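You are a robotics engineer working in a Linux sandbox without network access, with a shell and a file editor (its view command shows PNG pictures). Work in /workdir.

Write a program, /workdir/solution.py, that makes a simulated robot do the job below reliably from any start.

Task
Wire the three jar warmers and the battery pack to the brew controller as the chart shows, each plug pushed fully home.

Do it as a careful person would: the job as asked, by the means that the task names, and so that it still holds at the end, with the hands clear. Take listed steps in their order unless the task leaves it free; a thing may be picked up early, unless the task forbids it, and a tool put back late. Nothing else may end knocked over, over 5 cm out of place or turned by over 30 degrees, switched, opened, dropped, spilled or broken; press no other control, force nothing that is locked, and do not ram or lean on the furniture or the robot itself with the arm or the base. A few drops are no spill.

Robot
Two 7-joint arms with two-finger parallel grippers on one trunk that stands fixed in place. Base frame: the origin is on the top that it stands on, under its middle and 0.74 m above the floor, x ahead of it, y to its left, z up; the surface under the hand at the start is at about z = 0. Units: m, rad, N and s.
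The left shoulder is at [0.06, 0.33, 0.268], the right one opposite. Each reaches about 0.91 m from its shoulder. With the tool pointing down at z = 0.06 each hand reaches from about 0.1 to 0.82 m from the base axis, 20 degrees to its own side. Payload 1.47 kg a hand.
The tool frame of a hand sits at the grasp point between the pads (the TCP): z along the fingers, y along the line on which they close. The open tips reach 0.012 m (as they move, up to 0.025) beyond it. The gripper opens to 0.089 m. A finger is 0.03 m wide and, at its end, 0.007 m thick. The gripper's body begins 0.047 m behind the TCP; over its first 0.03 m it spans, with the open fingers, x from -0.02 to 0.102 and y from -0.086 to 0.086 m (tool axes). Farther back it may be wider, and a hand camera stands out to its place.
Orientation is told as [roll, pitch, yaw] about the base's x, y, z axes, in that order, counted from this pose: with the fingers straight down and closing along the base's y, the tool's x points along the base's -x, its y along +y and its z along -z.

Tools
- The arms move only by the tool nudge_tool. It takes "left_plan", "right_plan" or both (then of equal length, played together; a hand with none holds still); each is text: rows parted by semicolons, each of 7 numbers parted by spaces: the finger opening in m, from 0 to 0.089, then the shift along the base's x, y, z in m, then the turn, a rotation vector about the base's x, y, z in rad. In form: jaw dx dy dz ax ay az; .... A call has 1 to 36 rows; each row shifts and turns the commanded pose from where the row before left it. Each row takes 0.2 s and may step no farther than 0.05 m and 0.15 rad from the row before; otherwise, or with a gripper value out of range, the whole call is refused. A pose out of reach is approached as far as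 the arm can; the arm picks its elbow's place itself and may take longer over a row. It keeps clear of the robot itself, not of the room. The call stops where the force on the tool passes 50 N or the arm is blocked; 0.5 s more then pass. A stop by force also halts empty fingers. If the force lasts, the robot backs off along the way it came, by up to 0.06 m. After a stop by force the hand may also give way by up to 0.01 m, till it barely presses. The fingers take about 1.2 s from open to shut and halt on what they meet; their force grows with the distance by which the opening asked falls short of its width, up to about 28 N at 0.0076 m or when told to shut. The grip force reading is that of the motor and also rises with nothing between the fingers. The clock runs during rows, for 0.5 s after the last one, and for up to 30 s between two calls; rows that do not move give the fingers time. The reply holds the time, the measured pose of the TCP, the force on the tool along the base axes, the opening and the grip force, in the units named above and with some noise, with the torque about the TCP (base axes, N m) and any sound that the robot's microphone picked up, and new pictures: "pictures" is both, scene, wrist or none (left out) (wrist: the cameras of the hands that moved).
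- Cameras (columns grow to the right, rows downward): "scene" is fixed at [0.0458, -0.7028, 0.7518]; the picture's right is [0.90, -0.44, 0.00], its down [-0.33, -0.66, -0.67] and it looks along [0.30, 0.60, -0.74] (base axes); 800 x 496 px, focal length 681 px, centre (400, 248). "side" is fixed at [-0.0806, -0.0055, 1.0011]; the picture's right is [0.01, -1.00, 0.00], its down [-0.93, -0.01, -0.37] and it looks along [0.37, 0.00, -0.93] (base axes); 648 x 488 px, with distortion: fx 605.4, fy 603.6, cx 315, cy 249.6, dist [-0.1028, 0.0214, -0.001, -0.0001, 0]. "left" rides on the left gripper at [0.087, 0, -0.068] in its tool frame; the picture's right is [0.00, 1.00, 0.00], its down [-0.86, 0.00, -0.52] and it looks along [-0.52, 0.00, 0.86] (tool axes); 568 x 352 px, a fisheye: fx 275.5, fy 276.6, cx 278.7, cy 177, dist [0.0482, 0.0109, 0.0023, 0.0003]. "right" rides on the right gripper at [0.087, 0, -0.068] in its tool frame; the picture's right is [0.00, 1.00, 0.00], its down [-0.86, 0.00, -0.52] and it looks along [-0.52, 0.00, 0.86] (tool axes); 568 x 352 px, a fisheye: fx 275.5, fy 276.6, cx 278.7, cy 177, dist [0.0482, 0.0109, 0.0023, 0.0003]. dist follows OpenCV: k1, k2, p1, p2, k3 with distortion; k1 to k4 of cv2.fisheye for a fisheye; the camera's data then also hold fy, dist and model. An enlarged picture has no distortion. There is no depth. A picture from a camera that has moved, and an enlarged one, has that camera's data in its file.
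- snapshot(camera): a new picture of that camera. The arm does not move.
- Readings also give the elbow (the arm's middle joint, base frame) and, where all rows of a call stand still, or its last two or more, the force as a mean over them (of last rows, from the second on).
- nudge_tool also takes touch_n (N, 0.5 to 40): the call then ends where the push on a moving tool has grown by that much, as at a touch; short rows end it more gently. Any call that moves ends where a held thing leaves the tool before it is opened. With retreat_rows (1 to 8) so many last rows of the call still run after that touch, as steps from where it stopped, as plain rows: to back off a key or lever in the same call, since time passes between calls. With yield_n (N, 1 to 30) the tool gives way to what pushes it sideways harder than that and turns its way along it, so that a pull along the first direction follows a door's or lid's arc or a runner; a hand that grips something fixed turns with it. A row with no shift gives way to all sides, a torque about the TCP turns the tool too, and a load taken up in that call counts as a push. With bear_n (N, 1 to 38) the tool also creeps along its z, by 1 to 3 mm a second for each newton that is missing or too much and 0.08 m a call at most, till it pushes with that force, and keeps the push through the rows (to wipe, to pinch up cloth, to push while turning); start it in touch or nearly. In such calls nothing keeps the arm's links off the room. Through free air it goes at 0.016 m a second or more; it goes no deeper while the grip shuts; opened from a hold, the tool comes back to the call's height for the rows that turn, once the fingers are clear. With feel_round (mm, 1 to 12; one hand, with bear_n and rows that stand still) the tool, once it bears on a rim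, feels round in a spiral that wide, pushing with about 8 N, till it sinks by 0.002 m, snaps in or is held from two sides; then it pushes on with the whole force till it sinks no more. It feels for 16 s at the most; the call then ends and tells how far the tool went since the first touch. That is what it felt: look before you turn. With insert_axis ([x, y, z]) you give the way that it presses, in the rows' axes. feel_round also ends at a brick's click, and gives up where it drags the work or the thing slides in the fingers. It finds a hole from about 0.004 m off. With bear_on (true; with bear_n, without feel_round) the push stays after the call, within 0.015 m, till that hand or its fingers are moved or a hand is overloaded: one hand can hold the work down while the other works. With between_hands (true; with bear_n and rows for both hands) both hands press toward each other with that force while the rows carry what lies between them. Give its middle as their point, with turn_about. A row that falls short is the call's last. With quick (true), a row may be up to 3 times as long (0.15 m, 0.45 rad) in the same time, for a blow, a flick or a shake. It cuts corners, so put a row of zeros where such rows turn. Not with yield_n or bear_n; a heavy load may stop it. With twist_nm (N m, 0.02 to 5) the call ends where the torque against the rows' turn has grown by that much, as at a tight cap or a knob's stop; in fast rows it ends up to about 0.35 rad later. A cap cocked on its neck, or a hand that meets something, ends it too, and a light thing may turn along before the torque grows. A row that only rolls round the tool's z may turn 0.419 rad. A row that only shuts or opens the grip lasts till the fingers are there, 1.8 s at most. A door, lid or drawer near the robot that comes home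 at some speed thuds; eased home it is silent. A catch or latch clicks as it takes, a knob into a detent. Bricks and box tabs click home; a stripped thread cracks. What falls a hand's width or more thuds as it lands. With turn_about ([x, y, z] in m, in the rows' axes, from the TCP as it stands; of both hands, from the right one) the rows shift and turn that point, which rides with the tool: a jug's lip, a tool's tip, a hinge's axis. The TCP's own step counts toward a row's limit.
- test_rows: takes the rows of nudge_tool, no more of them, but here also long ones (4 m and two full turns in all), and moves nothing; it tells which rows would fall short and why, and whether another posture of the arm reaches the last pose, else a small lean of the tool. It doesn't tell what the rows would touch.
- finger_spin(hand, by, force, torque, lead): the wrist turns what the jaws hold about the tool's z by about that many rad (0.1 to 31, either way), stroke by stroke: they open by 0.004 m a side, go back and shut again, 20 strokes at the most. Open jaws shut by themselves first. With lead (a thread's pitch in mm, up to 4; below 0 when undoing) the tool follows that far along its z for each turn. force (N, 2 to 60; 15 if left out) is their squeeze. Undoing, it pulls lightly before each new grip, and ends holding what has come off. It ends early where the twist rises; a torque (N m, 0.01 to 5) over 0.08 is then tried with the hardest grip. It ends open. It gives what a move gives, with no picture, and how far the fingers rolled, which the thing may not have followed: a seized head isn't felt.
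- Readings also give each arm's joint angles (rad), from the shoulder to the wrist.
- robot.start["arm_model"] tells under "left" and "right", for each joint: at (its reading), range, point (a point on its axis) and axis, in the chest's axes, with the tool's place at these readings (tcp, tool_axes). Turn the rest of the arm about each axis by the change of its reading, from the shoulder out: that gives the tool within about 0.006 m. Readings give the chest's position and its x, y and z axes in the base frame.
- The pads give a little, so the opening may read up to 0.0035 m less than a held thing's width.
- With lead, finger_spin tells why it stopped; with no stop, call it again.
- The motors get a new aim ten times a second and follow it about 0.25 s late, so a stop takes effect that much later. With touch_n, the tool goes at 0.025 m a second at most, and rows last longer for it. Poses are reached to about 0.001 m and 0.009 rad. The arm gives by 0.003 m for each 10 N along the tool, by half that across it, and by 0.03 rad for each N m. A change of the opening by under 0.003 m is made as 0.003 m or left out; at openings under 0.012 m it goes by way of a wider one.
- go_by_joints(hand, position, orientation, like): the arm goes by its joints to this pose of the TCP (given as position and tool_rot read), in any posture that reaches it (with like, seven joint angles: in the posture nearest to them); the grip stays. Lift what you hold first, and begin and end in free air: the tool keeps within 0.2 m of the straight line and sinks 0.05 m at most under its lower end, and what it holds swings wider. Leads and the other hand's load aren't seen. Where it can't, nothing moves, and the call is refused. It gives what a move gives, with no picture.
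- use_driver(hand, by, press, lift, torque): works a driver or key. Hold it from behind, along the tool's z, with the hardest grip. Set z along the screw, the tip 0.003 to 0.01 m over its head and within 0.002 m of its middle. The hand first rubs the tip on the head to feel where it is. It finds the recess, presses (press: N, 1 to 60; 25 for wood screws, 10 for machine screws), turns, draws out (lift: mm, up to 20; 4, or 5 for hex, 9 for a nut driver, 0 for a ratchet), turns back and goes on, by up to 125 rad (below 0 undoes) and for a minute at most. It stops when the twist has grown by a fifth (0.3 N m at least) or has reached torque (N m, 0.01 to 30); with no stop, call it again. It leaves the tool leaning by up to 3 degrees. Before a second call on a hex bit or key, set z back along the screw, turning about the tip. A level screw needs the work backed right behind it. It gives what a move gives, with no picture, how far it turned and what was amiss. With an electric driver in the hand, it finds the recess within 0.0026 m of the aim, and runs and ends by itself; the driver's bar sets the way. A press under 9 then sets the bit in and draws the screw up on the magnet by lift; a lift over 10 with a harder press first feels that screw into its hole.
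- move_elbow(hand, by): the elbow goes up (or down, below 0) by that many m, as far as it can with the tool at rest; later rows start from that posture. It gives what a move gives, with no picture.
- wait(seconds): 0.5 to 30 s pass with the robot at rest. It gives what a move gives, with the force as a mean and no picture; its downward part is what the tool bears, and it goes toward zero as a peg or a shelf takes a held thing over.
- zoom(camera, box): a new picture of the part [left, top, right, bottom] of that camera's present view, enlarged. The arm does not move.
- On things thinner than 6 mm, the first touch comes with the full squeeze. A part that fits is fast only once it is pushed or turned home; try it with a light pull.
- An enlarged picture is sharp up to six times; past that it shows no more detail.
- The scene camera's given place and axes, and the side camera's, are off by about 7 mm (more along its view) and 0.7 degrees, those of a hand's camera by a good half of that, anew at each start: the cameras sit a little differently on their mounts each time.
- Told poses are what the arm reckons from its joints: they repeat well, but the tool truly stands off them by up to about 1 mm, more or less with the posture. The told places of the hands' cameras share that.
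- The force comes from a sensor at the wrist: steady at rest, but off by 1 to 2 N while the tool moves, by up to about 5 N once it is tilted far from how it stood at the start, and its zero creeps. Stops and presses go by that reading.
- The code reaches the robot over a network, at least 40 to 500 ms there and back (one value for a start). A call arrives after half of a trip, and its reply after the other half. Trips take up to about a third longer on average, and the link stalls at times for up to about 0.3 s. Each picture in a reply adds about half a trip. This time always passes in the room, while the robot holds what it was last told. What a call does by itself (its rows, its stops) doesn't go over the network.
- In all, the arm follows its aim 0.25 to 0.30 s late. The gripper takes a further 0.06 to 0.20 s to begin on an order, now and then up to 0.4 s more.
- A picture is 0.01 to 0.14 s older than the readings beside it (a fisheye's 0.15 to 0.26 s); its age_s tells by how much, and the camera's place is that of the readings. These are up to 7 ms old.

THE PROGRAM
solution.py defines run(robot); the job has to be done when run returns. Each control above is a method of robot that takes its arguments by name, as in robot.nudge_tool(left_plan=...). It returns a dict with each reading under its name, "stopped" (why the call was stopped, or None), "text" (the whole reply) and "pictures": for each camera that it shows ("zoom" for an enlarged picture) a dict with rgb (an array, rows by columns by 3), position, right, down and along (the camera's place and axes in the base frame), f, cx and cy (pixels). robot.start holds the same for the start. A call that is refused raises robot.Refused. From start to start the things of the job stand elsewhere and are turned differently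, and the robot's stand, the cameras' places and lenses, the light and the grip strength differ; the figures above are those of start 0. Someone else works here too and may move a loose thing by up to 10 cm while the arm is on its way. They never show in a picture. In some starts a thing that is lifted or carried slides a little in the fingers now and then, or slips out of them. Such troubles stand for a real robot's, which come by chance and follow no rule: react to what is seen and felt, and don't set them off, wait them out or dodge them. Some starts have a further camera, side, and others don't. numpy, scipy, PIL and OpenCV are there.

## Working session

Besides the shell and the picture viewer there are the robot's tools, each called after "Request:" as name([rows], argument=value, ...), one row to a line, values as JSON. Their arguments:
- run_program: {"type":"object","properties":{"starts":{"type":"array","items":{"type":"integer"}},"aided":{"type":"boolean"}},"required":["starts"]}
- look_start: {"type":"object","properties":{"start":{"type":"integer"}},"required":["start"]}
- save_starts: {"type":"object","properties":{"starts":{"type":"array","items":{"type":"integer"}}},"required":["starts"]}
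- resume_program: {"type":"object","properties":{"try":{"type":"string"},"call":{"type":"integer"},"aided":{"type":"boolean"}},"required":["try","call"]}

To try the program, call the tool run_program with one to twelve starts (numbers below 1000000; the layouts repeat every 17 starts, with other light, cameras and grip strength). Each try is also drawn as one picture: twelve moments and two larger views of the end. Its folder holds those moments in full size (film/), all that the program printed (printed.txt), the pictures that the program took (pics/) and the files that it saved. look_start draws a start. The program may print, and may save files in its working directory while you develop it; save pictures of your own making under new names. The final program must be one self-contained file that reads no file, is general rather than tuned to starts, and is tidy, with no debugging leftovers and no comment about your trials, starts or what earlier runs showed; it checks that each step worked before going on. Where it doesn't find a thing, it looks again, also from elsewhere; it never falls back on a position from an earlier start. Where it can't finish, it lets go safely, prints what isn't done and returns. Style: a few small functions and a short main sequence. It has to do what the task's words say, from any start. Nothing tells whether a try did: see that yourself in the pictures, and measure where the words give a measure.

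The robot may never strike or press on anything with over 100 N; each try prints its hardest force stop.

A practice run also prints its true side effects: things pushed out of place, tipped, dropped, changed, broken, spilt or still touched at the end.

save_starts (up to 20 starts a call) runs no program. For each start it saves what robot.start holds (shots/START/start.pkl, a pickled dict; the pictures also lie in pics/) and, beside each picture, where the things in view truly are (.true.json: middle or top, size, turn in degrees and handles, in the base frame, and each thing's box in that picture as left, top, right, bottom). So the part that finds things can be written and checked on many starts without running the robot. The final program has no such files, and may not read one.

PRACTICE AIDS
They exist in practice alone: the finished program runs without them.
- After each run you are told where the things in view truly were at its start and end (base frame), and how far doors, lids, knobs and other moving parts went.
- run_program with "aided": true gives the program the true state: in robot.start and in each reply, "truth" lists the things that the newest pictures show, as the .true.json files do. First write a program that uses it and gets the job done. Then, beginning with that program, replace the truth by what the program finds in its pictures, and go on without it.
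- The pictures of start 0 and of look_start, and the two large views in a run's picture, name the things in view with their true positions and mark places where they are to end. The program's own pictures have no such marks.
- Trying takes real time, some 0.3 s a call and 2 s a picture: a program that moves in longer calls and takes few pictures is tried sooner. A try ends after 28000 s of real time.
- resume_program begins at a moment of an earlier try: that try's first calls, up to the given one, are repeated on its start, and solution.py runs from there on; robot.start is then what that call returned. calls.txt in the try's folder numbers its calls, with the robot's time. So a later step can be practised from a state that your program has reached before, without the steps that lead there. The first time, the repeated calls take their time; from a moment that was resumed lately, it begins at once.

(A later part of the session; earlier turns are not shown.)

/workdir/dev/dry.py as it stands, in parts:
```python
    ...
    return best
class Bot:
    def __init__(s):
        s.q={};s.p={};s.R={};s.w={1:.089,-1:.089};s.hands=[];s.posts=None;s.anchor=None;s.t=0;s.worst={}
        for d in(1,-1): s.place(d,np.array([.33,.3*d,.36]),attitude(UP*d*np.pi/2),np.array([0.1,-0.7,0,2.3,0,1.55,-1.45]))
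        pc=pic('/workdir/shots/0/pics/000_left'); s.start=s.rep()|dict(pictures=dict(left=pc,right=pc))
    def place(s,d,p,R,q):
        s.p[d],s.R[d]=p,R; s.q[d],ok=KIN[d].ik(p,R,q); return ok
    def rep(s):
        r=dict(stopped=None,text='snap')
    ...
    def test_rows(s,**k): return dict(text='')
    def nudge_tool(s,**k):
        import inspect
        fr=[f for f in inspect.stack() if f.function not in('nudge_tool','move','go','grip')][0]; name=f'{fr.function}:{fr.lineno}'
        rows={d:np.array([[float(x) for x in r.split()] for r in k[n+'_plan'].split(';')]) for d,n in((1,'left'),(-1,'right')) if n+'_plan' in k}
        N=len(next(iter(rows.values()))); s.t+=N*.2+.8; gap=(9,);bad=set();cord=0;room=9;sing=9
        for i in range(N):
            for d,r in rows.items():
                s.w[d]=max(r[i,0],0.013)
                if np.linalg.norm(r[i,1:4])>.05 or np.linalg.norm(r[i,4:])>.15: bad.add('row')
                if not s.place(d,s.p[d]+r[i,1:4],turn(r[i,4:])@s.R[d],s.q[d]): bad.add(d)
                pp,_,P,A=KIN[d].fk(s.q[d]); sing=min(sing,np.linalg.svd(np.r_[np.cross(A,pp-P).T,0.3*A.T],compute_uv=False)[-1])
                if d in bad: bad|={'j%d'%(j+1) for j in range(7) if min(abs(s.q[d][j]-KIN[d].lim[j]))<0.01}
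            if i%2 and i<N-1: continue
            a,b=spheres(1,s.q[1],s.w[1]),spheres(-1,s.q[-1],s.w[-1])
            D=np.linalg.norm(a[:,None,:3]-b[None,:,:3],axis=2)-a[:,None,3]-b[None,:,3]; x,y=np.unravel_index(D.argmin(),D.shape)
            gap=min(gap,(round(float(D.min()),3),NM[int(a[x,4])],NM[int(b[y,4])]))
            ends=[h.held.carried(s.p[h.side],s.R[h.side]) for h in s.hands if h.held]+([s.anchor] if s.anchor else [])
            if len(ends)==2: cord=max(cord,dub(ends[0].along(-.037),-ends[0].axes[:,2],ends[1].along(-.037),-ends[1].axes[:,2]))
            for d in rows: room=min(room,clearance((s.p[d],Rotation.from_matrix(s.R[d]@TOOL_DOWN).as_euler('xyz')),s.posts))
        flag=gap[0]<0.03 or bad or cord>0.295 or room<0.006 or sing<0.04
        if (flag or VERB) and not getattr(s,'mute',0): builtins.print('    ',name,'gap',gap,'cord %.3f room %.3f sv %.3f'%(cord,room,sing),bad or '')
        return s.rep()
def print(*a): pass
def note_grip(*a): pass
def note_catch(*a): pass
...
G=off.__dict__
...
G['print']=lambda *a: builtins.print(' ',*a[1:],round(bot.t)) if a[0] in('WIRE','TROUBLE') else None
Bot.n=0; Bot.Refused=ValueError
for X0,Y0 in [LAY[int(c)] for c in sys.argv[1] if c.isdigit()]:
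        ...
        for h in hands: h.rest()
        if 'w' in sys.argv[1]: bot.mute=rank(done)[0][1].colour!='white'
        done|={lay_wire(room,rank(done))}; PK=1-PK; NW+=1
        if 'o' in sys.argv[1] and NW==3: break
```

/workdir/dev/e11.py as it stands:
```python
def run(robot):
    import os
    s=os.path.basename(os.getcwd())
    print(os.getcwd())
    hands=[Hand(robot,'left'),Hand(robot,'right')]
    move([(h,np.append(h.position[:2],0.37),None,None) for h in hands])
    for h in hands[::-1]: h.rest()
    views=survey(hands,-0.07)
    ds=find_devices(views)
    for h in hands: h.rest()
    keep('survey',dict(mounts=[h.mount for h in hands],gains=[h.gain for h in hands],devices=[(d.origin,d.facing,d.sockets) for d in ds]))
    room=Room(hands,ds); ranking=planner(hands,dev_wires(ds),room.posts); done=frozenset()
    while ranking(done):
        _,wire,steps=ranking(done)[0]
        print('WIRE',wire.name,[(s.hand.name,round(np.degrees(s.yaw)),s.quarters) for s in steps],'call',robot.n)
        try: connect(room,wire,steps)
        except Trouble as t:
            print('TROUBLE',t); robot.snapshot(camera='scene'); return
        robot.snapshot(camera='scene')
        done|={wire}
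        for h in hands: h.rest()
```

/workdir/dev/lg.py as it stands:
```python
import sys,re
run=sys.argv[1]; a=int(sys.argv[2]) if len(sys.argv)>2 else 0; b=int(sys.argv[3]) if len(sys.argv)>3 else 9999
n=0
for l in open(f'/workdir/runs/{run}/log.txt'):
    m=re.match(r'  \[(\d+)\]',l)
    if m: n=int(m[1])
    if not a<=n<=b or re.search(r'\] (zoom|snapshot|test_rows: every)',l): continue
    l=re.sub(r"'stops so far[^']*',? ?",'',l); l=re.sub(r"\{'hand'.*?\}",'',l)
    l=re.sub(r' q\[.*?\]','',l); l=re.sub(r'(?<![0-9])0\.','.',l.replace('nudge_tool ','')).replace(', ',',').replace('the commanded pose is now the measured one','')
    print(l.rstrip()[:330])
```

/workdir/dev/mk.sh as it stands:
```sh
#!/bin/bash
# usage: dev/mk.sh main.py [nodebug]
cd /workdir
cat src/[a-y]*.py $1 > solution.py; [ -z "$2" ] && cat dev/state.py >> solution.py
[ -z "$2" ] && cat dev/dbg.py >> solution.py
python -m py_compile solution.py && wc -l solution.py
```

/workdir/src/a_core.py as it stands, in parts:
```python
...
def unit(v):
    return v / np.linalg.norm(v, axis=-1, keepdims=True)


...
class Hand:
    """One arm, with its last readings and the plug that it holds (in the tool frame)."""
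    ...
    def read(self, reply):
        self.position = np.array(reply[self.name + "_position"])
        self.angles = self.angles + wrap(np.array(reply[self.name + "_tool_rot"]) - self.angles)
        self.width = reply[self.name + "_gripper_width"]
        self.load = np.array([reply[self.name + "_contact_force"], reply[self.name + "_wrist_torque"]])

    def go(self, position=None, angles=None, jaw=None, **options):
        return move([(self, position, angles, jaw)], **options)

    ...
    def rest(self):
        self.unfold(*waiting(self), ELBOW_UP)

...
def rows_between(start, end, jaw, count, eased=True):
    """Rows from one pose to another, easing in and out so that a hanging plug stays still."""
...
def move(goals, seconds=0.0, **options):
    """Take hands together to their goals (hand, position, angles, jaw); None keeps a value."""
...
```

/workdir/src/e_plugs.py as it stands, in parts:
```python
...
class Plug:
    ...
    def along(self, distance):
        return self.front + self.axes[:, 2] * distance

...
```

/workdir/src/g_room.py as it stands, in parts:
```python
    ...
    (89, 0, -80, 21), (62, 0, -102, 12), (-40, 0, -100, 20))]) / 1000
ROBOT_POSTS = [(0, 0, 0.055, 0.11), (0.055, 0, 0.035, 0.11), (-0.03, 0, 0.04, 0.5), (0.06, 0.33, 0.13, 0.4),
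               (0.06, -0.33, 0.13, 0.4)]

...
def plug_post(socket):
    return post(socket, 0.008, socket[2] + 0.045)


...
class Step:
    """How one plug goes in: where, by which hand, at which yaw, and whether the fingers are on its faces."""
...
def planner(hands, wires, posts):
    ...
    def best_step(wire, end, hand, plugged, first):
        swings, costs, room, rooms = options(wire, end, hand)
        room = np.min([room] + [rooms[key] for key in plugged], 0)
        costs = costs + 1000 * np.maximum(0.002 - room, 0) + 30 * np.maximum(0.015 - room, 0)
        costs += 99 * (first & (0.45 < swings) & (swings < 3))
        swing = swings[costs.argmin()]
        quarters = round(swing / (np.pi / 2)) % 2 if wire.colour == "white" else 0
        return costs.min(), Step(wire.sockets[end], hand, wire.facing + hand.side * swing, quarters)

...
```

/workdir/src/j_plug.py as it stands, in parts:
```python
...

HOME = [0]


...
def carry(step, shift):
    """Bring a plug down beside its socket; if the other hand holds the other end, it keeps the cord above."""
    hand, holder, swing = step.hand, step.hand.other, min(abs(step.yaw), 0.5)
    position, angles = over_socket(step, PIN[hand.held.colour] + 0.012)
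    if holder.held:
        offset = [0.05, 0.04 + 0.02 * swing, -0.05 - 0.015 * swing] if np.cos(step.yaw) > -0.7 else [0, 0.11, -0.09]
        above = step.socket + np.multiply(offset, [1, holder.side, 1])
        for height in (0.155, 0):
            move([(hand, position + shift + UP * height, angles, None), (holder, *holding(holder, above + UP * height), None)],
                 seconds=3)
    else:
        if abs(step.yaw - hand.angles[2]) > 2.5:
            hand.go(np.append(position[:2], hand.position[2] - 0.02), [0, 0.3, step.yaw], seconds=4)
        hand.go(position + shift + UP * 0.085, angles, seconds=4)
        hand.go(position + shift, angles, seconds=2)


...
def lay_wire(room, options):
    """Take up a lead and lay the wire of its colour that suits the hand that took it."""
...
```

```bash
cd /workdir && python dev/lg.py 026_start0 675 700; ls runs/026_start0/film
```

```text
  [675] t=1761.3 L p[.3303,.4005,.3593] r[.004,.0,1.571] f[1.5,-.4,.5] w.0228/.1
  [676] t=1769.4 R p[.2505,-.273,.1889] r[-.004,-.538,-2.971] f[-2.5,-1.8,.1] w.0173/27.5
  [677] t=1773.0 R p[.243,-.2875,.1733] r[-.002,-.728,3.142] f[-3.2,-2.3,-.1] w.0173/28.0
  [678] t=1776.0 R p[.2426,-.2874,.0883] r[-.002,-.731,3.14] f[-3.3,-2.7,-.2] w.0173/28.1
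GRIP hover right white call 679 width .0173 truth None ('front-socket',[-.4,-.2,20.7])
  [680] t=1780.5 R p[.2431,-.2873,.075] r[.0,-.731,3.131] f[-3.1,-2.7,.1] w.0168/27.6 {'touch_n': 7} ["stopped in row 14 (right hand): the force on the tool changed by as much as was asked; the commanded pose now lies on the row's line,as far along as the tool got"]
  level [-.0269 -.0001  .0074] [.2 .  .3]
  [681] t=1781.6 R p[.2429,-.2873,.0785] r[-.002,-.731,3.131] f[-3.2,-2.5,-.4] w.0168/27.8
  [682] t=1784.2 R p[.2698,-.2874,.0777] r[-.002,-.732,3.14] f[-3.2,-2.5,-.4] w.0168/27.9
  [683] t=1786.3 R p[.2697,-.2874,.075] r[.0,-.735,3.14] f[-3.3,-2.5,.3] w.0168/27.3 {'touch_n': 7} ["stopped in row 6 (right hand): the force on the tool changed by as much as was asked; the commanded pose now lies on the row's line,as far along as the tool got"]
  touched [-.0003 -.0002  .0074] [.  .2 .5]
  [684] t=1795.9 R p[.2758,-.2882,.0658] r[-.007,-.81,-3.133] f[-3.7,-2.5,.4] w.0168/28.0 {'bear_n': 15,'feel_round': 5,'insert_axis': [0,0,-1]} ['the right tool went since the first touch: [.0062,-.001,-.0093]','heard: snap','stopped in row 5 (right hand): it sank and bears again,or is held from two sides; ']
  felt [ .0058 -.001  -.0018] [-.4  .2  .6] True
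  [685] t=1797.2 R p[.276,-.2882,.0657] r[-.005,-.815,-3.133] f[-5.1,-2.7,7.7] w.0168/27.7
  pushed [ .006  -.001  -.0019] [-1.8  .   7.9] True
  [686] t=1798.6 R p[.2761,-.2881,.0655] r[-.003,-.819,-3.135] f[-6.0,-4.4,18.6] w.0168/28.3
  pushed [ .0061 -.0009 -.0021] [-2.7 -1.7 18.8] True
  [687] t=1799.9 R p[.276,-.2883,.0653] r[-.009,-.817,-3.133] f[-6.1,-2.1,22.2] w.0168/27.8
  pushed [ .006  -.0011 -.0023] [-2.8  .6 22.4] True
  [688] t=1801.2 R p[.2757,-.2882,.0654] r[-.007,-.808,-3.133] f[-4.4,-2.5,1.0] w.0168/27.9 {'touch_n': 40}
  eased [ .0057 -.001  -.0022] [-1.1  .2  1.2] .10000000000000286
GRIP pressed right white call 689 width .0168 truth None ('front-socket',[3.2,-1.0,-1.1])
  [690] t=1803.2 R p[.276,-.2883,.0655] r[-.007,-.808,-3.133] f[-3.1,-2.6,.2] w.0228/.0
  [691] t=1805.4 R p[.2761,-.2881,.1149] r[-.009,-.808,-3.133] f[-3.3,-2.5,-2.0] w.0228/.2
  [692] t=1808.5 R p[.2564,-.2883,.2599] r[-.007,-.81,-3.133] f[-3.4,-2.6,-.5] w.0228/.0  ['heard: pop,thud']
  [693] t=1816.3 R p[.3292,-.3997,.3603] r[.0,-.003,-1.574] f[-.8,-.1,-.1] w.0228/.0
  [694] t=1817.5 go_by_joints L p[.3303,.4003,.3603] r[.004,.0,1.571] f[1.5,-.6,.6] w.0228/.0
  [695] t=1818.9 go_by_joints R p[.3301,-.4003,.3603] r[.0,-.003,-1.574] f[-1.0,-.2,-.1] w.0228/.0
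All seven leads are plugged in.
00_0s.png
01_63s.png
02_100s.png
03_180s.png
04_291s.png
05_414s.png
06_645s.png
07_845s.png
08_1050s.png
09_1300s.png
10_1524s.png
11_1819s.png
```

```bash
cd /workdir && grep -n "GRIP hover left white" runs/026_start{28,36,24,26}/log.txt | cut -c1-150; python dev/lg.py 026_start28 668 680; grep -h "would meet" runs/026_start{24,26}/log.txt | sed -e 's/.*q\[[^]]*\]//' | cut -c1-400 | sort | uniq -c
```

```text
runs/026_start28/log.txt:877:GRIP hover left white call 663 width 0.0167 truth None ('front-socket', [-0.1, 0.2, 20.8])
runs/026_start36/log.txt:993:GRIP hover left white call 728 width 0.0173 truth None ('front-socket', [0.2, 0.3, 21.0])
runs/026_start24/log.txt:1157:GRIP hover left white call 855 width 0.0168 truth None ('front-socket', [0.0, 0.0, 21.3])
runs/026_start24/log.txt:1193:GRIP hover left white call 877 width 0.0168 truth None ('front-socket', [0.4, 0.3, 20.9])
runs/026_start26/log.txt:959:GRIP hover left white call 735 width 0.0168 truth None ('front-socket', [-0.4, 0.3, 21.5])
  [668] t=1544.0 L p[.3074,-.2009,.0668] r[-.019,-.731,.019] f[-2.8,-3.1,7.5] w.0167/27.6 {'bear_n': 15,'feel_round': 5,'insert_axis': [0,0,-1]} ['the left tool went since the first touch: [.0005,.0008,-.0014]']
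  felt [.0012 .0009 .0016] [-1.8 -3.9  6.6] False
  [669] t=1545.0 L p[.3073,-.201,.0668] r[-.019,-.733,.019] f[-2.7,-.8,11.3] w.0167/27.8
  pushed [.0011 .0008 .0016] [-1.7 -1.6 10.4] False
  [670] t=1546.1 L p[.3072,-.201,.0668] r[-.017,-.737,.019] f[-3.3,1.3,15.3] w.0167/27.7
  pushed [.001  .0008 .0016] [-2.3  .5 14.4] False
  [671] t=1547.2 L p[.307,-.2012,.0663] r[-.016,-.742,.02] f[-3.1,4.5,20.1] w.0167/27.9
  pushed [.0008 .0006 .0011] [-2.1  3.7 19.2] False
  [672] t=1548.3 L p[.3066,-.2014,.0662] r[-.019,-.745,.021] f[-2.6,4.9,23.6] w.0167/28.1
  pushed [.0004 .0004 .001 ] [-1.6  4.1 22.7] False
  [673] t=1549.4 L p[.3067,-.2013,.0657] r[-.023,-.747,.023] f[-3.2,3.7,25.0] w.0167/27.6
  pushed [.0005 .0005 .0005] [-2.2  2.9 24.1] False
  [674] t=1550.5 L p[.3065,-.2012,.0656] r[-.026,-.751,.026] f[-1.7,3.5,27.2] w.0167/27.8
  pushed [.0003 .0006 .0004] [-.7  2.7 26.3] False
  [675] t=1551.6 L p[.3065,-.201,.0654] r[-.032,-.75,.029] f[-2.0,1.3,27.7] w.0167/27.8
  pushed [.0003 .0008 .0002] [-1.   .5 26.8] False
  [676] t=1552.7 L p[.3064,-.201,.0653] r[-.033,-.752,.03] f[-2.2,2.0,29.6] w.0167/27.9
  pushed [.0002 .0008 .0001] [-1.2  1.2 28.7] False
  [677] t=1553.8 L p[.3061,-.2008,.0617] r[-.035,-.756,.031] f[.1,-1.4,24.2] w.0167/28.0  ['heard: snap']
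  pushed [-.0001  .001  -.0035] [ 1.1 -2.2 23.3] True
  [678] t=1555.0 L p[.3064,-.2011,.0618] r[-.021,-.744,.019] f[-1.7,-5.6,5.4] w.0167/28.0 {'touch_n': 40}
  eased [ .0002  .0007 -.0034] [-.7 -6.4  4.5] .10000000000000286
GRIP pressed left white call 679 width .0167 truth None ('front-socket',[.7,.3,-3.2])
  [680] t=1556.7 L p[.3063,-.2011,.0617] r[-.026,-.742,.023] f[-1.0,.5,1.4] w.0227/.0
      1   ['left hand out of reach, approached as far as the arm can: row 12 (row 12: the arm would meet the other arm; short by 0.007 m and 0.0 rad)']
      1   ['left hand out of reach, approached as far as the arm can: row 12 (row 12: the arm would meet the other arm; short by 0.008 m and 0.0 rad)']
      2   ['left hand out of reach, approached as far as the arm can: row 12 (row 12: the arm would meet the other arm; short by 0.009 m and 0.0 rad)']
      1   ['left hand out of reach, approached as far as the arm can: row 13 (row 13: the arm would meet the other arm; short by 0.005 m and 0.0 rad)']
      1   ['left hand out of reach, approached as far as the arm can: row 9 (row 9: the arm would meet the other arm; short by 0.016 m and 0.0 rad)']
      1   [456] test_rows: left hand would fall short: row 8, 9, 10, 11, 12 (row 8: the arm would meet the robot's body; short by 0.009 m and 0.0 rad; another posture of the arm reaches the last pose)
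      1  {'bear_n': 15, 'feel_round': 5, 'insert_axis': [0, 0, -1]} ["left hand out of reach, approached as far as the arm can: row 5 (row 5: the arm would meet the robot's body; short by 0.0 m and 0.0 rad)", 'the left tool went since the first touch: [-0.0039, 0.0013, -0.0055]', 'stopped in row 5 (left hand): it sank and bears again, or is held from two sides; the commanded pose is now the measured one']
```

```bash
cd /workdir && cat > dev/e16.py <<'E'
import re
def run(robot):
    left, right = Hand(robot, "left"), Hand(robot, "right")
    left.other, right.other = right, left
    move([(hand, np.append(hand.position[:2], 0.37), None, None) for hand in (left,right)])
    left.rest(); right.rest()
    left.go([0.33,0.1,0.3],[0,-0.3,0.2])
    for mode in ('wait','hold'):
        print(mode)
        for y in (-0.13,-0.15,-0.17,-0.19,-0.21,-0.23):
            line=f'{y:.2f} '
            for x in (0.17,0.19,0.21,0.24,0.27,0.29,0.31):
                a=np.array([0,-0.73,0.]); top=(np.array([x,y,0.22]),a); low=(np.array([x,y,0.06]),a)
                rows=rows_between((left.position,left.angles),top,0.013,8,False)+rows_between(top,low,0.013,8,False)
                kw=dict(left_plan='; '.join(rows))
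                if mode=='hold':
                    b=np.array([0,1.05,-np.pi/2]); t2=(np.array([x+0.09,y,0.46]),b); l2=(np.array([x+0.09,y,0.32]),b)
                    kw['right_plan']='; '.join(rows_between((right.position,right.angles),t2,0.013,8,False)+rows_between(t2,l2,0.013,8,False))
                t=robot._r.test_rows(**kw)['text']
                m=re.search(r'short: row ([\d, ]+) \(row \d+: (.*?); short by (\S+)',t)
                line+=f" {x}:"+('ok' if not m else f"{m[1].split(',')[0]}-{m[1].split(',')[-1].strip()}{'A' if 'other arm' in m[2] else 'B' if 'body' in m[2] else m[2]}{m[3]}")
            print(line)
E
dev/mk.sh dev/e16.py
```

```text
1327 solution.py
```

Request:
run_program(starts=[0], aided=true)

```text
start 0: the program ran to its end; ended at 51 s after 88 calls; force stops 0; side effects: none; picture: runs/029_start0/film.png
truly, at the start (base frame, m): red lead middle [0.148, 0.146, 0.003]; red plug middle [0.13, 0.048, 0.007], turned -178.0 degrees; red plug middle [0.17, 0.049, 0.007], turned -178.0 degrees; red lead middle [0.401, -0.366, 0.003]; red plug middle [0.381, -0.269, 0.007], turned -180.0 degrees; red plug middle [0.421, -0.269, 0.007], turned -180.0 degrees; red lead middle [0.386, 0.287, 0.003]; red plug middle [0.369, 0.189, 0.007], turned -178.0 degrees; red plug middle [0.409, 0.191, 0.007], turned -178.0 degrees; blue lead middle [0.473, -0.366, 0.003]; blue plug middle [0.453, -0.266, 0.007], turned -180.0 degrees; blue plug middle [0.493, -0.266, 0.007], turned -180.0 degrees; blue lead middle [0.287, 0.239, 0.003]; blue plug middle [0.262, 0.141, 0.007], turned 177.0 degrees; blue plug middle [0.302, 0.139, 0.007], turned 177.0 degrees; blue lead middle [0.457, 0.285, 0.003]
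truly, at the end (base frame, m): red lead middle [0.148, 0.146, 0.003]; red plug middle [0.13, 0.048, 0.007], turned -178.0 degrees; red plug middle [0.17, 0.049, 0.007], turned -178.0 degrees; red lead middle [0.401, -0.366, 0.003]; red plug middle [0.381, -0.269, 0.007], turned -180.0 degrees; red plug middle [0.421, -0.269, 0.007], turned -180.0 degrees; red lead middle [0.386, 0.287, 0.003]; red plug middle [0.369, 0.189, 0.007], turned -178.0 degrees; red plug middle [0.409, 0.191, 0.007], turned -178.0 degrees; blue lead middle [0.473, -0.366, 0.003]; blue plug middle [0.453, -0.266, 0.007], turned -180.0 degrees; blue plug middle [0.493, -0.266, 0.007], turned -180.0 degrees; blue lead middle [0.287, 0.239, 0.003]; blue plug middle [0.262, 0.141, 0.007], turned 177.0 degrees; blue plug middle [0.302, 0.139, 0.007], turned 177.0 degrees; blue lead middle [0.457, 0.285, 0.003]
```

```bash
cd /workdir && grep -v "^  \[" runs/029_start0/log.txt
```

```text
wait
-0.13  0.17:ok 0.19:ok 0.21:ok 0.24:ok 0.27:ok 0.29:ok 0.31:ok
-0.15  0.17:10-16A0.01 0.19:ok 0.21:ok 0.24:ok 0.27:ok 0.29:ok 0.31:ok
-0.17  0.17:8-16A0.009 0.19:9-16A0.012 0.21:11-16A0.02 0.24:12-16A0.009 0.27:14-16A0.004 0.29:ok 0.31:ok
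-0.19  0.17:8-16A0.021 0.19:8-16A0.006 0.21:9-16A0.011 0.24:11-16A0.015 0.27:13-16A0.017 0.29:14-16A0.007 0.31:ok
-0.21  0.17:8-16A0.036 0.19:8-16A0.031 0.21:8-16A0.019 0.24:9-16A0.005 0.27:12-16A0.015 0.29:13-16A0.007 0.31:ok
-0.23  0.17:7-16A0.015 0.19:7-16A0.007 0.21:8-16A0.039 0.24:9-16A0.02 0.27:11-16A0.006 0.29:13-16A0.019 0.31:14-16A0.005
hold
-0.13  0.17:ok 0.19:ok 0.21:ok 0.24:ok 0.27:ok 0.29:ok 0.31:ok
-0.15  0.17:ok 0.19:ok 0.21:ok 0.24:ok 0.27:ok 0.29:ok 0.31:ok
-0.17  0.17:9-9A0.011 0.19:10-11A0.012 0.21:12-13A0.014 0.24:14-16A0.015 0.27:ok 0.29:ok 0.31:ok
-0.19  0.17:8-10A0.015 0.19:9-10A0.016 0.21:10-11A0.006 0.24:12-13A0.006 0.27:14-16A0.009 0.29:ok 0.31:ok
-0.21  0.17:8-10A0.035 0.19:8-8A0.026 0.21:10-10A0.02 0.24:11-13A0.006 0.27:13-14A0.012 0.29:ok 0.31:ok
-0.23  0.17:7-11A0.012 0.19:8-12A0.046 0.21:8-11A0.024 0.24:10-12A0.019 0.27:12-13A0.006 0.29:14-16A0.02 0.31:ok
```

```bash
cd /workdir && python - <<'E'
import re
p='src/g_room.py'; s=open(p).read()
s=s.replace("""ROBOT_POSTS = [(0, 0, 0.055, 0.11), (0.055, 0, 0.035, 0.11), (-0.03, 0, 0.04, 0.5), (0.06, 0.33, 0.13, 0.4),
               (0.06, -0.33, 0.13, 0.4)]""","""ROBOT_POSTS = [(0, 0, 0.055, 0.11), (0.055, 0, 0.035, 0.11), (-0.03, 0, 0.04, 0.5),
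               *((x, y * side, 0.078, 0.4) for side in (1, -1) for x, y in ((0.06, 0.33), (0.025, 0.29)))]""")
s=s.replace("costs += 99 * (first & (0.45 < swings) & (swings < 3))","costs += 99 * ((0.45 < swings) & (swings < 3) if first else swings > 4)")
open(p,'w').write(s)
p='src/j_plug.py'; s=open(p).read()
s=s.replace("""        if abs(step.yaw - hand.angles[2]) > 2.5:
            hand.go(np.append(position[:2], hand.position[2] - 0.02), [0, 0.3, step.yaw], seconds=4)
""","")
s=s.replace("else [0, 0.11, -0.09]","else WOFF")
s=s.replace("HOME = [0]","HOME = [0]\nWOFF = [0, 0.16, -0.11]")
open(p,'w').write(s)
p='dev/dry.py'; s=open(p).read()
s=s.replace("Bot.n=0;","import os\nif 'WOFF' in os.environ: G['WOFF']=eval(os.environ['WOFF'])\nBot.n=0;")
s=s.replace("""        if 'w' in sys.argv[1]: bot.mute=rank(done)[0][1].colour!='white'
""","""        if 'w' in sys.argv[1]:
            while rank(done)[0][1].colour!='white': w=rank(done)[0][1]; done|={w}; room.posts+=[plug_post(s) for s in w.sockets]
            builtins.print('  after',len(done)); lay_wire(room,rank(done)); break
""")
open(p,'w').write(s)
E
cat dev/off.py | head -20; python dev/dry.py w012345 2>&1 | grep -v "change_places.*cord 0.296\|sight_plug" | cut -c1-200
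```

```text
import sys,glob,json,os,time,pickle
sys.path.insert(0,'/workdir/dev')
from mont import mont
for f in sorted(glob.glob("/workdir/src/[a-y]*.py")): exec(compile(open(f).read(),f,'exec'))
np.set_printoptions(precision=4,suppress=True,linewidth=200)
def pic(f):
    f=f.replace('.png','').replace('.json','')
    d=json.load(open(f+'.json')); d={k:(np.array(v) if isinstance(v,list) else v) for k,v in d.items()}
    d['rgb']=cv2.imread(f+'.png')[:,:,::-1].copy(); return d
def zooms(run): return [pic(f) for f in sorted(glob.glob(f'/workdir/runs/{run}*/pics/*_zoom.png'))]
def show(ims,cols,h=None,names=None,rgb=True):
    ims=[(np.clip(i,0,255).astype(np.uint8) if i.dtype!=bool else i.astype(np.uint8)*255) for i in ims]
    ims=[(np.dstack([i]*3) if i.ndim==2 else i[:,:,::-1]).copy() for i in ims]
    cv2.imwrite('/workdir/dev/v/m.jpg',mont(ims,cols,h,names),[1,90])
def draw(view,plug,im=None,col=(255,255,0),k=1):
    im=np.clip(view.rgb,0,255).astype(np.uint8) if im is None else im
    at,rim=plug.outline(view)
    for p in at[rim]: cv2.circle(im,tuple(np.round((p+0.5)*k-0.5).astype(int).tolist()),1,col,-1)
    a,b=[tuple(np.round((view.pixels(plug.along(d))+0.5)*k-0.5).astype(int).tolist()) for d in (0,PIN[plug.colour])]
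    cv2.line(im,a,b,(0,255,0),1); return im
LAYOUT 0.184 -0.029
  after 6
  power [('right', -180, 0), ('left', 0, 0)] picker right call 0 2
     change_places:102 gap (0.016, 'finger', 'wrist') cord 0.276 room 0.079 sv 0.089 
     carry:110 gap (0.023, 'finger', 'fore') cord 0.276 room 0.034 sv 0.086 
     carry:113 gap (0.051, 'wrist', 'upper') cord 0.232 room -0.014 sv 0.061 
     carry:113 gap (0.052, 'wrist', 'upper') cord 0.203 room -0.011 sv 0.109 
     carry:114 gap (0.064, 'wrist', 'upper') cord 0.201 room 0.006 sv 0.112 
     ph:74 gap (0.068, 'wrist', 'upper') cord 0.173 room 0.005 sv 0.126 
     release:131 gap (0.068, 'wrist', 'upper') cord 0.000 room 0.006 sv 0.127 
     let_go:110 gap (0.065, 'wrist', 'upper') cord 0.000 room 0.006 sv 0.122 
     withdraw:49 gap (0.065, 'wrist', 'upper') cord 0.000 room 0.006 sv 0.102 
LAYOUT 0.234 -0.029
  after 6
  power [('right', -180, 0), ('left', 0, 0)] picker right call 0 2
     change_places:102 gap (0.016, 'finger', 'wrist') cord 0.276 room 0.124 sv 0.089 
     carry:110 gap (0.027, 'finger', 'wrist') cord 0.276 room 0.083 sv 0.090 
     carry:113 gap (0.065, 'wrist', 'upper') cord 0.232 room 0.006 sv 0.068 
     carry:113 gap (0.063, 'wrist', 'upper') cord 0.203 room 0.005 sv 0.118 
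LAYOUT 0.284 -0.029
  after 6
  power [('right', -180, 0), ('left', 0, 0)] picker right call 0 2
     change_places:102 gap (0.016, 'finger', 'wrist') cord 0.276 room 0.158 sv 0.089 
LAYOUT 0.234 0.021
  after 6
  power [('right', -180, 0), ('left', 0, 0)] picker right call 0 3
     change_places:102 gap (0.016, 'finger', 'wrist') cord 0.276 room 0.123 sv 0.091 
LAYOUT 0.184 -0.129
  after 1
  power [('left', 270, 1), ('right', -90, 1)] picker right call 0 2
      ways [(-13, 0)]
     carry:110 gap (0.018, 'finger', 'upper') cord 0.276 room -0.002 sv 0.122 
     carry:110 gap (0.018, 'finger', 'upper') cord 0.231 room -0.002 sv 0.121 
     ph:74 gap (0.021, 'wrist', 'upper') cord 0.247 room 0.005 sv 0.121 
     release:131 gap (0.024, 'wrist', 'upper') cord 0.247 room 0.011 sv 0.121 
     let_go:110 gap (0.024, 'wrist', 'upper') cord 0.247 room 0.011 sv 0.121 
LAYOUT 0.284 -0.079
  after 6
  power [('right', -180, 0), ('left', 0, 0)] picker right call 0 2
     change_places:102 gap (0.017, 'finger', 'wrist') cord 0.276 room 0.157 sv 0.087 
     carry:110 gap (0.023, 'finger', 'fore') cord 0.276 room 0.130 sv 0.081 
     carry:113 gap (0.052, 'wrist', 'upper') cord 0.212 room 0.005 sv 0.117 
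     carry:114 gap (0.042, 'wrist', 'upper') cord 0.210 room 0.005 sv 0.119 
```

```bash
cd /workdir && python - <<'E'
p='dev/dry.py'; s=open(p).read()
s=s.replace("class Bot:","""def twist(A,B):
    a,b,da,db=A.along(-.037),B.along(-.037),-A.axes[:,2],-B.axes[:,2]; t=np.linspace(0,1,80)[:,None]
    for k in np.arange(0.04,0.3,0.005):
        P=[a,a+da*k,b+db*k,b]; c=(1-t)**3*P[0]+3*t*(1-t)**2*P[1]+3*t*t*(1-t)*P[2]+t**3*P[3]
        if np.linalg.norm(np.diff(c,axis=0),axis=1).sum()>0.296: break
    T=np.vstack([da,unit(np.diff(c,axis=0)),-db]); x=A.axes[:,0].copy()
    for u,v in zip(T,T[1:]): x=x-(x@v)/(1+u@v)*(u+v)
    return np.arctan2(x@B.axes[:,1],x@B.axes[:,0])
class Bot:""")
s=s.replace("            if len(ends)==2: cord=","""            if len(ends)==2:
                tw=twist(*ends)
                if getattr(s,'tw0',None) is None: s.tw=0
                else: s.tw+=(tw-s.tw0+np.pi/2)%np.pi-np.pi/2
                s.tw0=tw
            else: s.tw0=None
            if len(ends)==2: cord=""")
s=s.replace("bad or '')","bad or '','T',round(np.degrees(getattr(s,'tw',0))))")
s=s.replace("flag=gap[0]<0.03","flag=name.startswith('ph') and 'w' in sys.argv[1] or gap[0]<0.03")
s=s.replace("lay_wire(room,rank(done)); break","""opts=rank(done)
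            if 'PLAN' in os.environ:
                w=opts[0][1]; opts=[(0,w,[Step(w.sockets[e],hands[h],np.radians(y),abs(y)//90%2) for e,h,y in eval(os.environ['PLAN'])])]
            lay_wire(room,opts); break""")
open(p,'w').write(s)
E
python dev/dry.py w14 2>&1 | grep -v "change_places.*cord 0.296\|sight_plug" | cut -c1-200
for P in "(1,0,0),(0,1,-180)" "(1,0,270),(0,1,-180)" "(1,0,270),(0,1,-270)" "(0,1,-90),(1,0,0)"; do PLAN=$P python dev/dry.py w4 2>&1 | grep "power\|ph:" | cut -c1-200; done; python dev/dry.py vo1 | grep "ph:\|picker"
```

```text
LAYOUT 0.234 -0.029
  after 6
  power [('right', -180, 0), ('left', 0, 0)] picker right call 0 2
     change_places:102 gap (0.016, 'finger', 'wrist') cord 0.276 room 0.124 sv 0.089  T 626
     carry:110 gap (0.027, 'finger', 'wrist') cord 0.276 room 0.083 sv 0.090  T 567
     ph:88 gap (0.078, 'finger', 'wrist') cord 0.232 room 0.067 sv 0.107  T 626
     carry:113 gap (0.065, 'wrist', 'upper') cord 0.232 room 0.006 sv 0.068  T 888
     carry:113 gap (0.063, 'wrist', 'upper') cord 0.203 room 0.005 sv 0.118  T 883
     ph:88 gap (0.067, 'wrist', 'upper') cord 0.173 room 0.014 sv 0.126  T 905
LAYOUT 0.184 -0.129
  after 1
  power [('left', 270, 1), ('right', -90, 1)] picker right call 0 2
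      ways [(-13, 0)]
     carry:110 gap (0.018, 'finger', 'upper') cord 0.276 room -0.002 sv 0.122  T 230
     carry:110 gap (0.018, 'finger', 'upper') cord 0.231 room -0.002 sv 0.121  T 230
     ph:88 gap (0.021, 'wrist', 'upper') cord 0.247 room 0.005 sv 0.121  T 206
     release:131 gap (0.024, 'wrist', 'upper') cord 0.247 room 0.011 sv 0.121  T 206
     let_go:110 gap (0.024, 'wrist', 'upper') cord 0.247 room 0.011 sv 0.121  T 206
     ph:88 gap (0.318, 'upper', 'wrist') cord 0.173 room 0.062 sv 0.070  T 185
  power [('left', 0, 0), ('right', -180, 0)] picker right call 0 2
     ph:88 gap (-0.03, 'wrist', 'upper') cord 0.253 room -0.055 sv 0.112  T 653
     ph:88 gap (0.534, 'upper', 'upper') cord 0.175 room 0.051 sv 0.099  T 905
  power [('left', 270, 1), ('right', -180, 0)] picker right call 0 2
     ph:88 gap (0.114, 'camera', 'finger') cord 0.247 room 0.062 sv 0.142  T 121
     ph:88 gap (0.497, 'upper', 'upper') cord 0.175 room 0.051 sv 0.075  T 370
  power [('left', 270, 1), ('right', -270, 1)] picker right call 0 2
     ph:88 gap (0.114, 'camera', 'finger') cord 0.247 room 0.062 sv 0.137  T 206
     ph:88 gap (0.498, 'upper', 'upper') cord 0.175 room 0.039 sv 0.099  T 365
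  power [('right', -90, 1), ('left', 0, 0)] picker right call 0 2
     ph:88 gap (-0.003, 'hand', 'wrist') cord 0.247 room 0.005 sv 0.064 {-1, 'j4'} T -123
     ph:88 gap (-0.03, 'wrist', 'upper') cord 0.173 room -0.055 sv 0.112  T -172
  M-red1 [('left', 0, 0), ('right', 0, 0)] picker left call 0 3
     ph:88 gap (0.115, 'wrist', 'finger') cord 0.253 room 0.013 sv 0.086  T 29
     ph:88 gap (0.165, 'upper', 'wrist') cord 0.174 room 0.024 sv 0.100  T -7
  M-blue1 [('right', 0, 0), ('left', 0, 0)] picker right call 0 149
     ph:88 gap (0.137, 'finger', 'camera') cord 0.253 room 0.013 sv 0.073  T -29
     ph:88 gap (0.171, 'wrist', 'upper') cord 0.153 room 0.021 sv 0.102  T 116
  R-red3 [('left', 0, 0), ('right', 0, 0)] picker left call 0 295
     ph:88 gap (0.105, 'wrist', 'upper') cord 0.253 room 0.013 sv 0.117  T 29
     ph:88 gap (0.23, 'upper', 'wrist') cord 0.202 room 0.016 sv 0.060  T 22
```

```bash
cd /workdir && for r in runs/026*; do echo $r $(sed -n '/WIRE power/,$p' $r/log.txt | grep "^ANGLES\|^WIRE\|^GRIP caught" | sed -e 's/ANGLES \[.* \([-0-9.]*\) *\]/\1/' -e 's/ call.*//' | head -8 | cut -c1-60| tr '\n' ' '); done; python dev/lg.py 026_start0 612 675 | cut -c1-170
```

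```text
runs/026_start0 WIRE power lead [('left', 0, 0), ('right', -180, 0)] picker 0.1195 GRIP caught left white -0.9635 GRIP caught right white
runs/026_start18 WIRE power lead [('left', 0, 0), ('right', -180, 0)] picker -0.0128 GRIP caught left white -1.0368 GRIP caught right white
runs/026_start20 WIRE power lead [('left', 0, 0), ('right', -180, 0)] picker 0.1064 GRIP caught left white -1.2294 GRIP caught right white
runs/026_start22 WIRE power lead [('left', 0, 0), ('right', -180, 0)] picker 0.1357 GRIP caught left white -1.3762 GRIP caught right white
runs/026_start23 WIRE power lead [('left', 0, 0), ('right', -180, 0)] picker 0.1273 GRIP caught left white -1.2237 GRIP caught right white
runs/026_start24 WIRE power lead [('left', 0, 0), ('right', -180, 0)] picker 0.1279 GRIP caught left white -1.0846 GRIP caught right white
runs/026_start26 WIRE power lead [('left', 0, 0), ('right', -180, 0)] picker 0.1297 GRIP caught left white -1.3761 GRIP caught right white
runs/026_start28 WIRE power lead [('left', 0, 0), ('right', -180, 0)] picker -0.0195 GRIP caught left white -1.2493 GRIP caught right white
runs/026_start31 WIRE power lead [('left', 270, 1), ('right', -180, 0)] picke -0.2002 GRIP caught left white GRIP caught right white
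runs/026_start33 WIRE power lead [('left', 0, 0), ('right', -180, 0)] picker GRIP caught left white -0.9966 GRIP caught right white
runs/026_start36 WIRE power lead [('left', 0, 0), ('right', -180, 0)] picker 0.0343 GRIP caught left white -0.8934 GRIP caught right white
runs/026_start38 WIRE power lead [('left', 0, 0), ('right', -180, 0)] picker 0.0983 GRIP caught left white -1.1066 GRIP caught right white
  [612] t=1553.1 R p[.3451,-.3175,.5003] r[.004,.454,-1.716] f[-1.2,-.1,-1.6] w.0168/27.8
WIRE power lead [('left',0,0),('right',-180,0)] picker right call 612
  [613] t=1558.2 R p[.3829,.0157,.6474] r[-.003,.522,-2.854] f[.2,1.7,-1.0] w.0168/27.6
  [614] t=1566.4 L p[.2695,.0421,.3424] r[.002,-.419,-.597] f[1.4,-.4,.5] w.0883/.0
  [615] t=1567.8 L p[.2697,.0422,.3423] r[.002,-.419,-.606] f[1.4,-.6,.4] w.0883/.0
  [617] t=1571.8 L p[.2585,-.0151,.3423] r[-.005,-.421,.206] f[1.1,-.2,.5] w.0883/.0
  [619] t=1575.3 R p[.3828,.0165,.5773] r[.004,.52,-2.843] f[.3,1.2,-.9] w.0168/27.5
  [620] t=1581.3 R p[.3828,.0166,.5774] r[.004,.52,-2.843] f[.5,1.3,-1.1] w.0168/28.0
  [621] t=1582.5 L p[.2589,-.0141,.3422] r[-.005,-.42,.204] f[1.3,-.1,.6] w.0883/.1
  [623] t=1586.4 L p[.2696,.0405,.3418] r[.004,-.421,-.606] f[1.3,-.2,.7] w.0883/.0
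CATCH left white call 624 fit .84 front [.3219 .005  .2354] way [ .0257  .0437 -.9987] truth None
ANGLES [ .0542 -.7615  .1195]
  [625] t=1592.7 L p[.2687,-.0033,.268] r[.056,-.761,.117] f[1.5,-.5,.5] w.0449/.0
  [626] t=1594.9 L p[.3087,.0024,.2676] r[.056,-.759,.126] f[1.3,-.3,.7] w.0449/.0
  [627] t=1596.8 L p[.3084,.0022,.2677] r[.056,-.759,.126] f[1.3,-.3,.6] w.0173/28.0
GRIP caught left white call 628 width .0173 truth None
  [629] t=1603.7 L p[.3154,-.0008,.2824] r[.003,-.731,-.003] f[1.3,-.3,.4] w.0173/28.1 R p[.3314,.0345,.5959] r[-.005,1.046,-1.574] f[-2.0,.0,-2.7] w.0173/28.0 {'touch_n'
  [630] t=1608.7 L p[.2995,.0769,.3262] r[-.007,-.265,.002] f[1.4,-.7,.1] w.0173/27.7 R p[.2935,-.0396,.5452] r[-.002,.627,-.791] f[-2.8,-1.6,-1.3] w.0173/27.8 {'touch_n'
  [631] t=1614.7 L p[.287,.107,.4197] r[.003,.199,-.002] f[1.7,-.6,.2] w.0173/27.6 R p[.2682,-.1077,.4446] r[.003,.2,.0] f[-1.6,-1.0,-.3] w.0173/28.1 {'touch_n': 12}
  [632] t=1620.6 L p[.2986,.0444,.515] r[.001,.629,.784] f[1.5,-.4,.1] w.0173/27.8 R p[.2696,-.077,.3397] r[.001,-.265,.004] f[-.3,.5,-.2] w.0173/28.5 {'touch_n': 12}
  [633] t=1625.7 L p[.3283,-.0404,.5647] r[.002,1.051,1.583] f[1.4,-.1,-.3] w.0173/28.0 R p[.2845,.0004,.2839] r[.0,-.733,-.002] f[.9,1.8,-.2] w.0173/28.6 {'touch_n': 12}
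  [634] t=1627.5 R p[.2845,.0005,.284] r[.0,-.731,-.002] f[.8,1.8,-.3] w.0541/.2
  [635] t=1630.1 R p[.2442,.0004,.3289] r[.0,-.731,.0] f[1.0,1.8,-.2] w.0541/.0
  [636] t=1635.3 L p[.3305,-.0381,.6385] r[.0,1.051,1.571] f[1.8,-.4,.0] w.0173/28.0
  [637] t=1639.0 R p[.2698,-.0414,.3423] r[-.007,-.419,.604] f[.0,1.2,-.4] w.0888/.0
  [639] t=1643.0 R p[.2586,.015,.3424] r[.007,-.419,-.199] f[.5,1.1,.2] w.0888/.1
  [641] t=1646.7 L p[.3298,-.0384,.5671] r[.0,1.051,1.573] f[1.5,-.5,-.1] w.0168/28.3
  [642] t=1652.7 L p[.33,-.0383,.5673] r[.0,1.051,1.573] f[1.5,-.4,.0] w.0168/27.9
  [643] t=1653.8 R p[.2586,.015,.3421] r[-.003,-.417,-.203] f[.1,1.0,.2] w.0888/.1
  [645] t=1657.8 R p[.2693,-.042,.3422] r[.0,-.422,.597] f[.0,.9,-.5] w.0888/.1
CATCH right white call 646 fit .96 front [ .3679 -.0126  .253 ] way [ .3123 -.0371 -.9493] truth None
ANGLES [ .3212 -.9725 -.9635]
  [647] t=1668.5 R p[.326,.0297,.2801] r[.318,-.97,-.96] f[.9,1.4,.9] w.0453/.2
  [648] t=1670.6 R p[.3488,-.0027,.28] r[.316,-.968,-.958] f[1.1,1.6,.6] w.0453/.0
  [649] t=1672.5 R p[.3488,-.0025,.2802] r[.316,-.97,-.958] f[1.1,1.4,.6] w.0173/28.0
GRIP caught right white call 650 width .0173 truth None
  [651] t=1678.5 L p[.3295,-.0406,.565] r[.0,1.051,1.573] f[1.5,-.4,-.3] w.0168/27.6 R p[.3178,-.0,.2828] r[.004,-.737,.004] f[.9,1.6,-.3] w.0173/27.7 {'touch_n': 12}
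  [652] t=1683.6 L p[.298,.0445,.5147] r[.007,.625,.789] f[1.3,.2,.4] w.0173/27.9 R p[.2983,-.076,.3237] r[-.002,-.264,-.002] f[.0,.6,-.1] w.0173/27.6 {'touch_n': 12}
  [653] t=1689.3 L p[.2869,.1067,.4191] r[.0,.199,-.003] f[1.7,-.7,.3] w.0173/27.8 R p[.2859,-.1083,.4195] r[-.004,.201,-.002] f[-1.2,-.7,-.3] w.0173/27.6 {'touch_n': 12}
  [654] t=1695.0 L p[.2977,.0766,.3253] r[-.004,-.269,.0] f[1.2,-.2,.5] w.0173/27.7 R p[.2963,-.0436,.5145] r[.003,.63,-.787] f[-2.2,-1.3,-1.3] w.0173/27.8 {'touch_n': 12
  [655] t=1700.1 L p[.3179,-.0006,.2823] r[-.002,-.723,.007] f[1.7,-.6,.5] w.0173/27.2 R p[.3303,.04,.5648] r[-.002,1.051,-1.571] f[-1.7,-.2,-2.2] w.0173/27.8 {'touch_n':
  [656] t=1704.0 L p[.228,-.1521,.2418] r[.005,-.731,-.01] f[1.8,-.5,.3] w.0173/28.1 R p[.3187,-.154,.4754] r[-.005,1.045,-1.574] f[-1.8,.2,-2.0] w.0173/28.5
  [657] t=1707.9 L p[.2286,-.1524,.0865] r[.005,-.731,-.012] f[1.8,-.3,.5] w.0173/27.9 R p[.3191,-.153,.3203] r[.003,1.054,-1.567] f[-1.8,.0,-2.1] w.0173/27.6
GRIP hover left white call 658 width .0173 truth None ('front-socket',[.2,-.2,21.1])
  [659] t=1712.3 L p[.2286,-.1521,.0744] r[-.004,-.733,-.005] f[1.2,-.2,1.2] w.0173/27.2 {'touch_n': 7} ["stopped in row 14 (left hand): the force on the tool changed by 
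  level [-.0268  .0001  .009 ] [-.6  .1  .7]
  [660] t=1713.5 L p[.2287,-.1523,.0773] r[-.005,-.733,-.003] f[1.8,-.2,-.1] w.0173/27.8
  [661] t=1716.0 L p[.2553,-.1522,.0774] r[.0,-.724,.001] f[1.7,-.6,.0] w.0173/28.2
  [662] t=1718.5 L p[.256,-.1527,.0725] r[-.001,-.736,-.002] f[2.0,-.5,.4] w.0173/27.7 {'touch_n': 7} ["stopped in row 8 (left hand): the force on the tool changed by as 
  touched [ .0006 -.0005  .0071] [ .2 -.2 -.1]
  [663] t=1736.1 L p[.2558,-.1512,.0702] r[-.031,-.747,.012] f[6.9,-9.2,4.5] w.0168/28.6 {'bear_n': 15,'feel_round': 5,'insert_axis': [0,0,-1]} ['the left tool went since
  felt [.0004 .001  .0048] [ 5.1 -8.9  4. ] False
  [664] t=1737.5 L p[.2558,-.1516,.0702] r[-.021,-.747,.007] f[4.2,-3.7,10.8] w.0168/28.3
  pushed [.0004 .0006 .0048] [ 2.4 -3.4 10.3] False
  [665] t=1738.8 L p[.2559,-.1519,.0689] r[-.012,-.749,.004] f[2.3,1.2,15.8] w.0168/27.8
  pushed [.0005 .0003 .0035] [ .5  1.5 15.3] False
  [666] t=1740.2 L p[.256,-.152,.0653] r[-.014,-.745,.004] f[2.7,-1.4,13.3] w.0168/27.9  ['heard: snap']
  pushed [ .0006  .0002 -.0001] [ .9 -1.1 12.8] True
  [667] t=1741.6 L p[.2559,-.1522,.0653] r[-.009,-.747,.002] f[2.4,1.9,17.1] w.0168/27.7
  pushed [ .0005 -.     -.0001] [ .6  2.2 16.6] True
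  [668] t=1742.9 L p[.2558,-.1522,.0652] r[-.009,-.749,.001] f[1.8,2.2,21.3] w.0168/27.3
  pushed [ .0004 -.     -.0002] [ .   2.5 20.8] True
  [669] t=1744.4 L p[.2559,-.1521,.0652] r[-.01,-.749,.001] f[1.6,1.4,22.6] w.0168/27.9
  pushed [ .0005  .0001 -.0002] [-.2  1.7 22.1] True
  [670] t=1745.7 L p[.256,-.1517,.0653] r[-.025,-.744,.007] f[7.5,-9.5,5.2] w.0168/27.3 {'touch_n': 40}
  eased [ .0006  .0005 -.0001] [ 5.7 -9.2  4.7] .10000000000000286
GRIP pressed left white call 671 width .0168 truth None ('front-socket',[1.0,-.2,.1])
  [672] t=1748.1 L p[.2559,-.1516,.0652] r[-.023,-.746,.005] f[1.6,-.7,.6] w.0228/.0
  [673] t=1750.3 L p[.2532,-.1462,.1101] r[-.004,-.733,-.009] f[1.6,-.7,.1] w.0228/.1
  [674] t=1753.5 L p[.1929,-.1466,.2608] r[-.004,-.733,-.009] f[1.7,-.4,.3] w.0228/.0
  [675] t=1761.3 L p[.3303,.4005,.3593] r[.004,.0,1.571] f[1.5,-.4,.5] w.0228/.1
```

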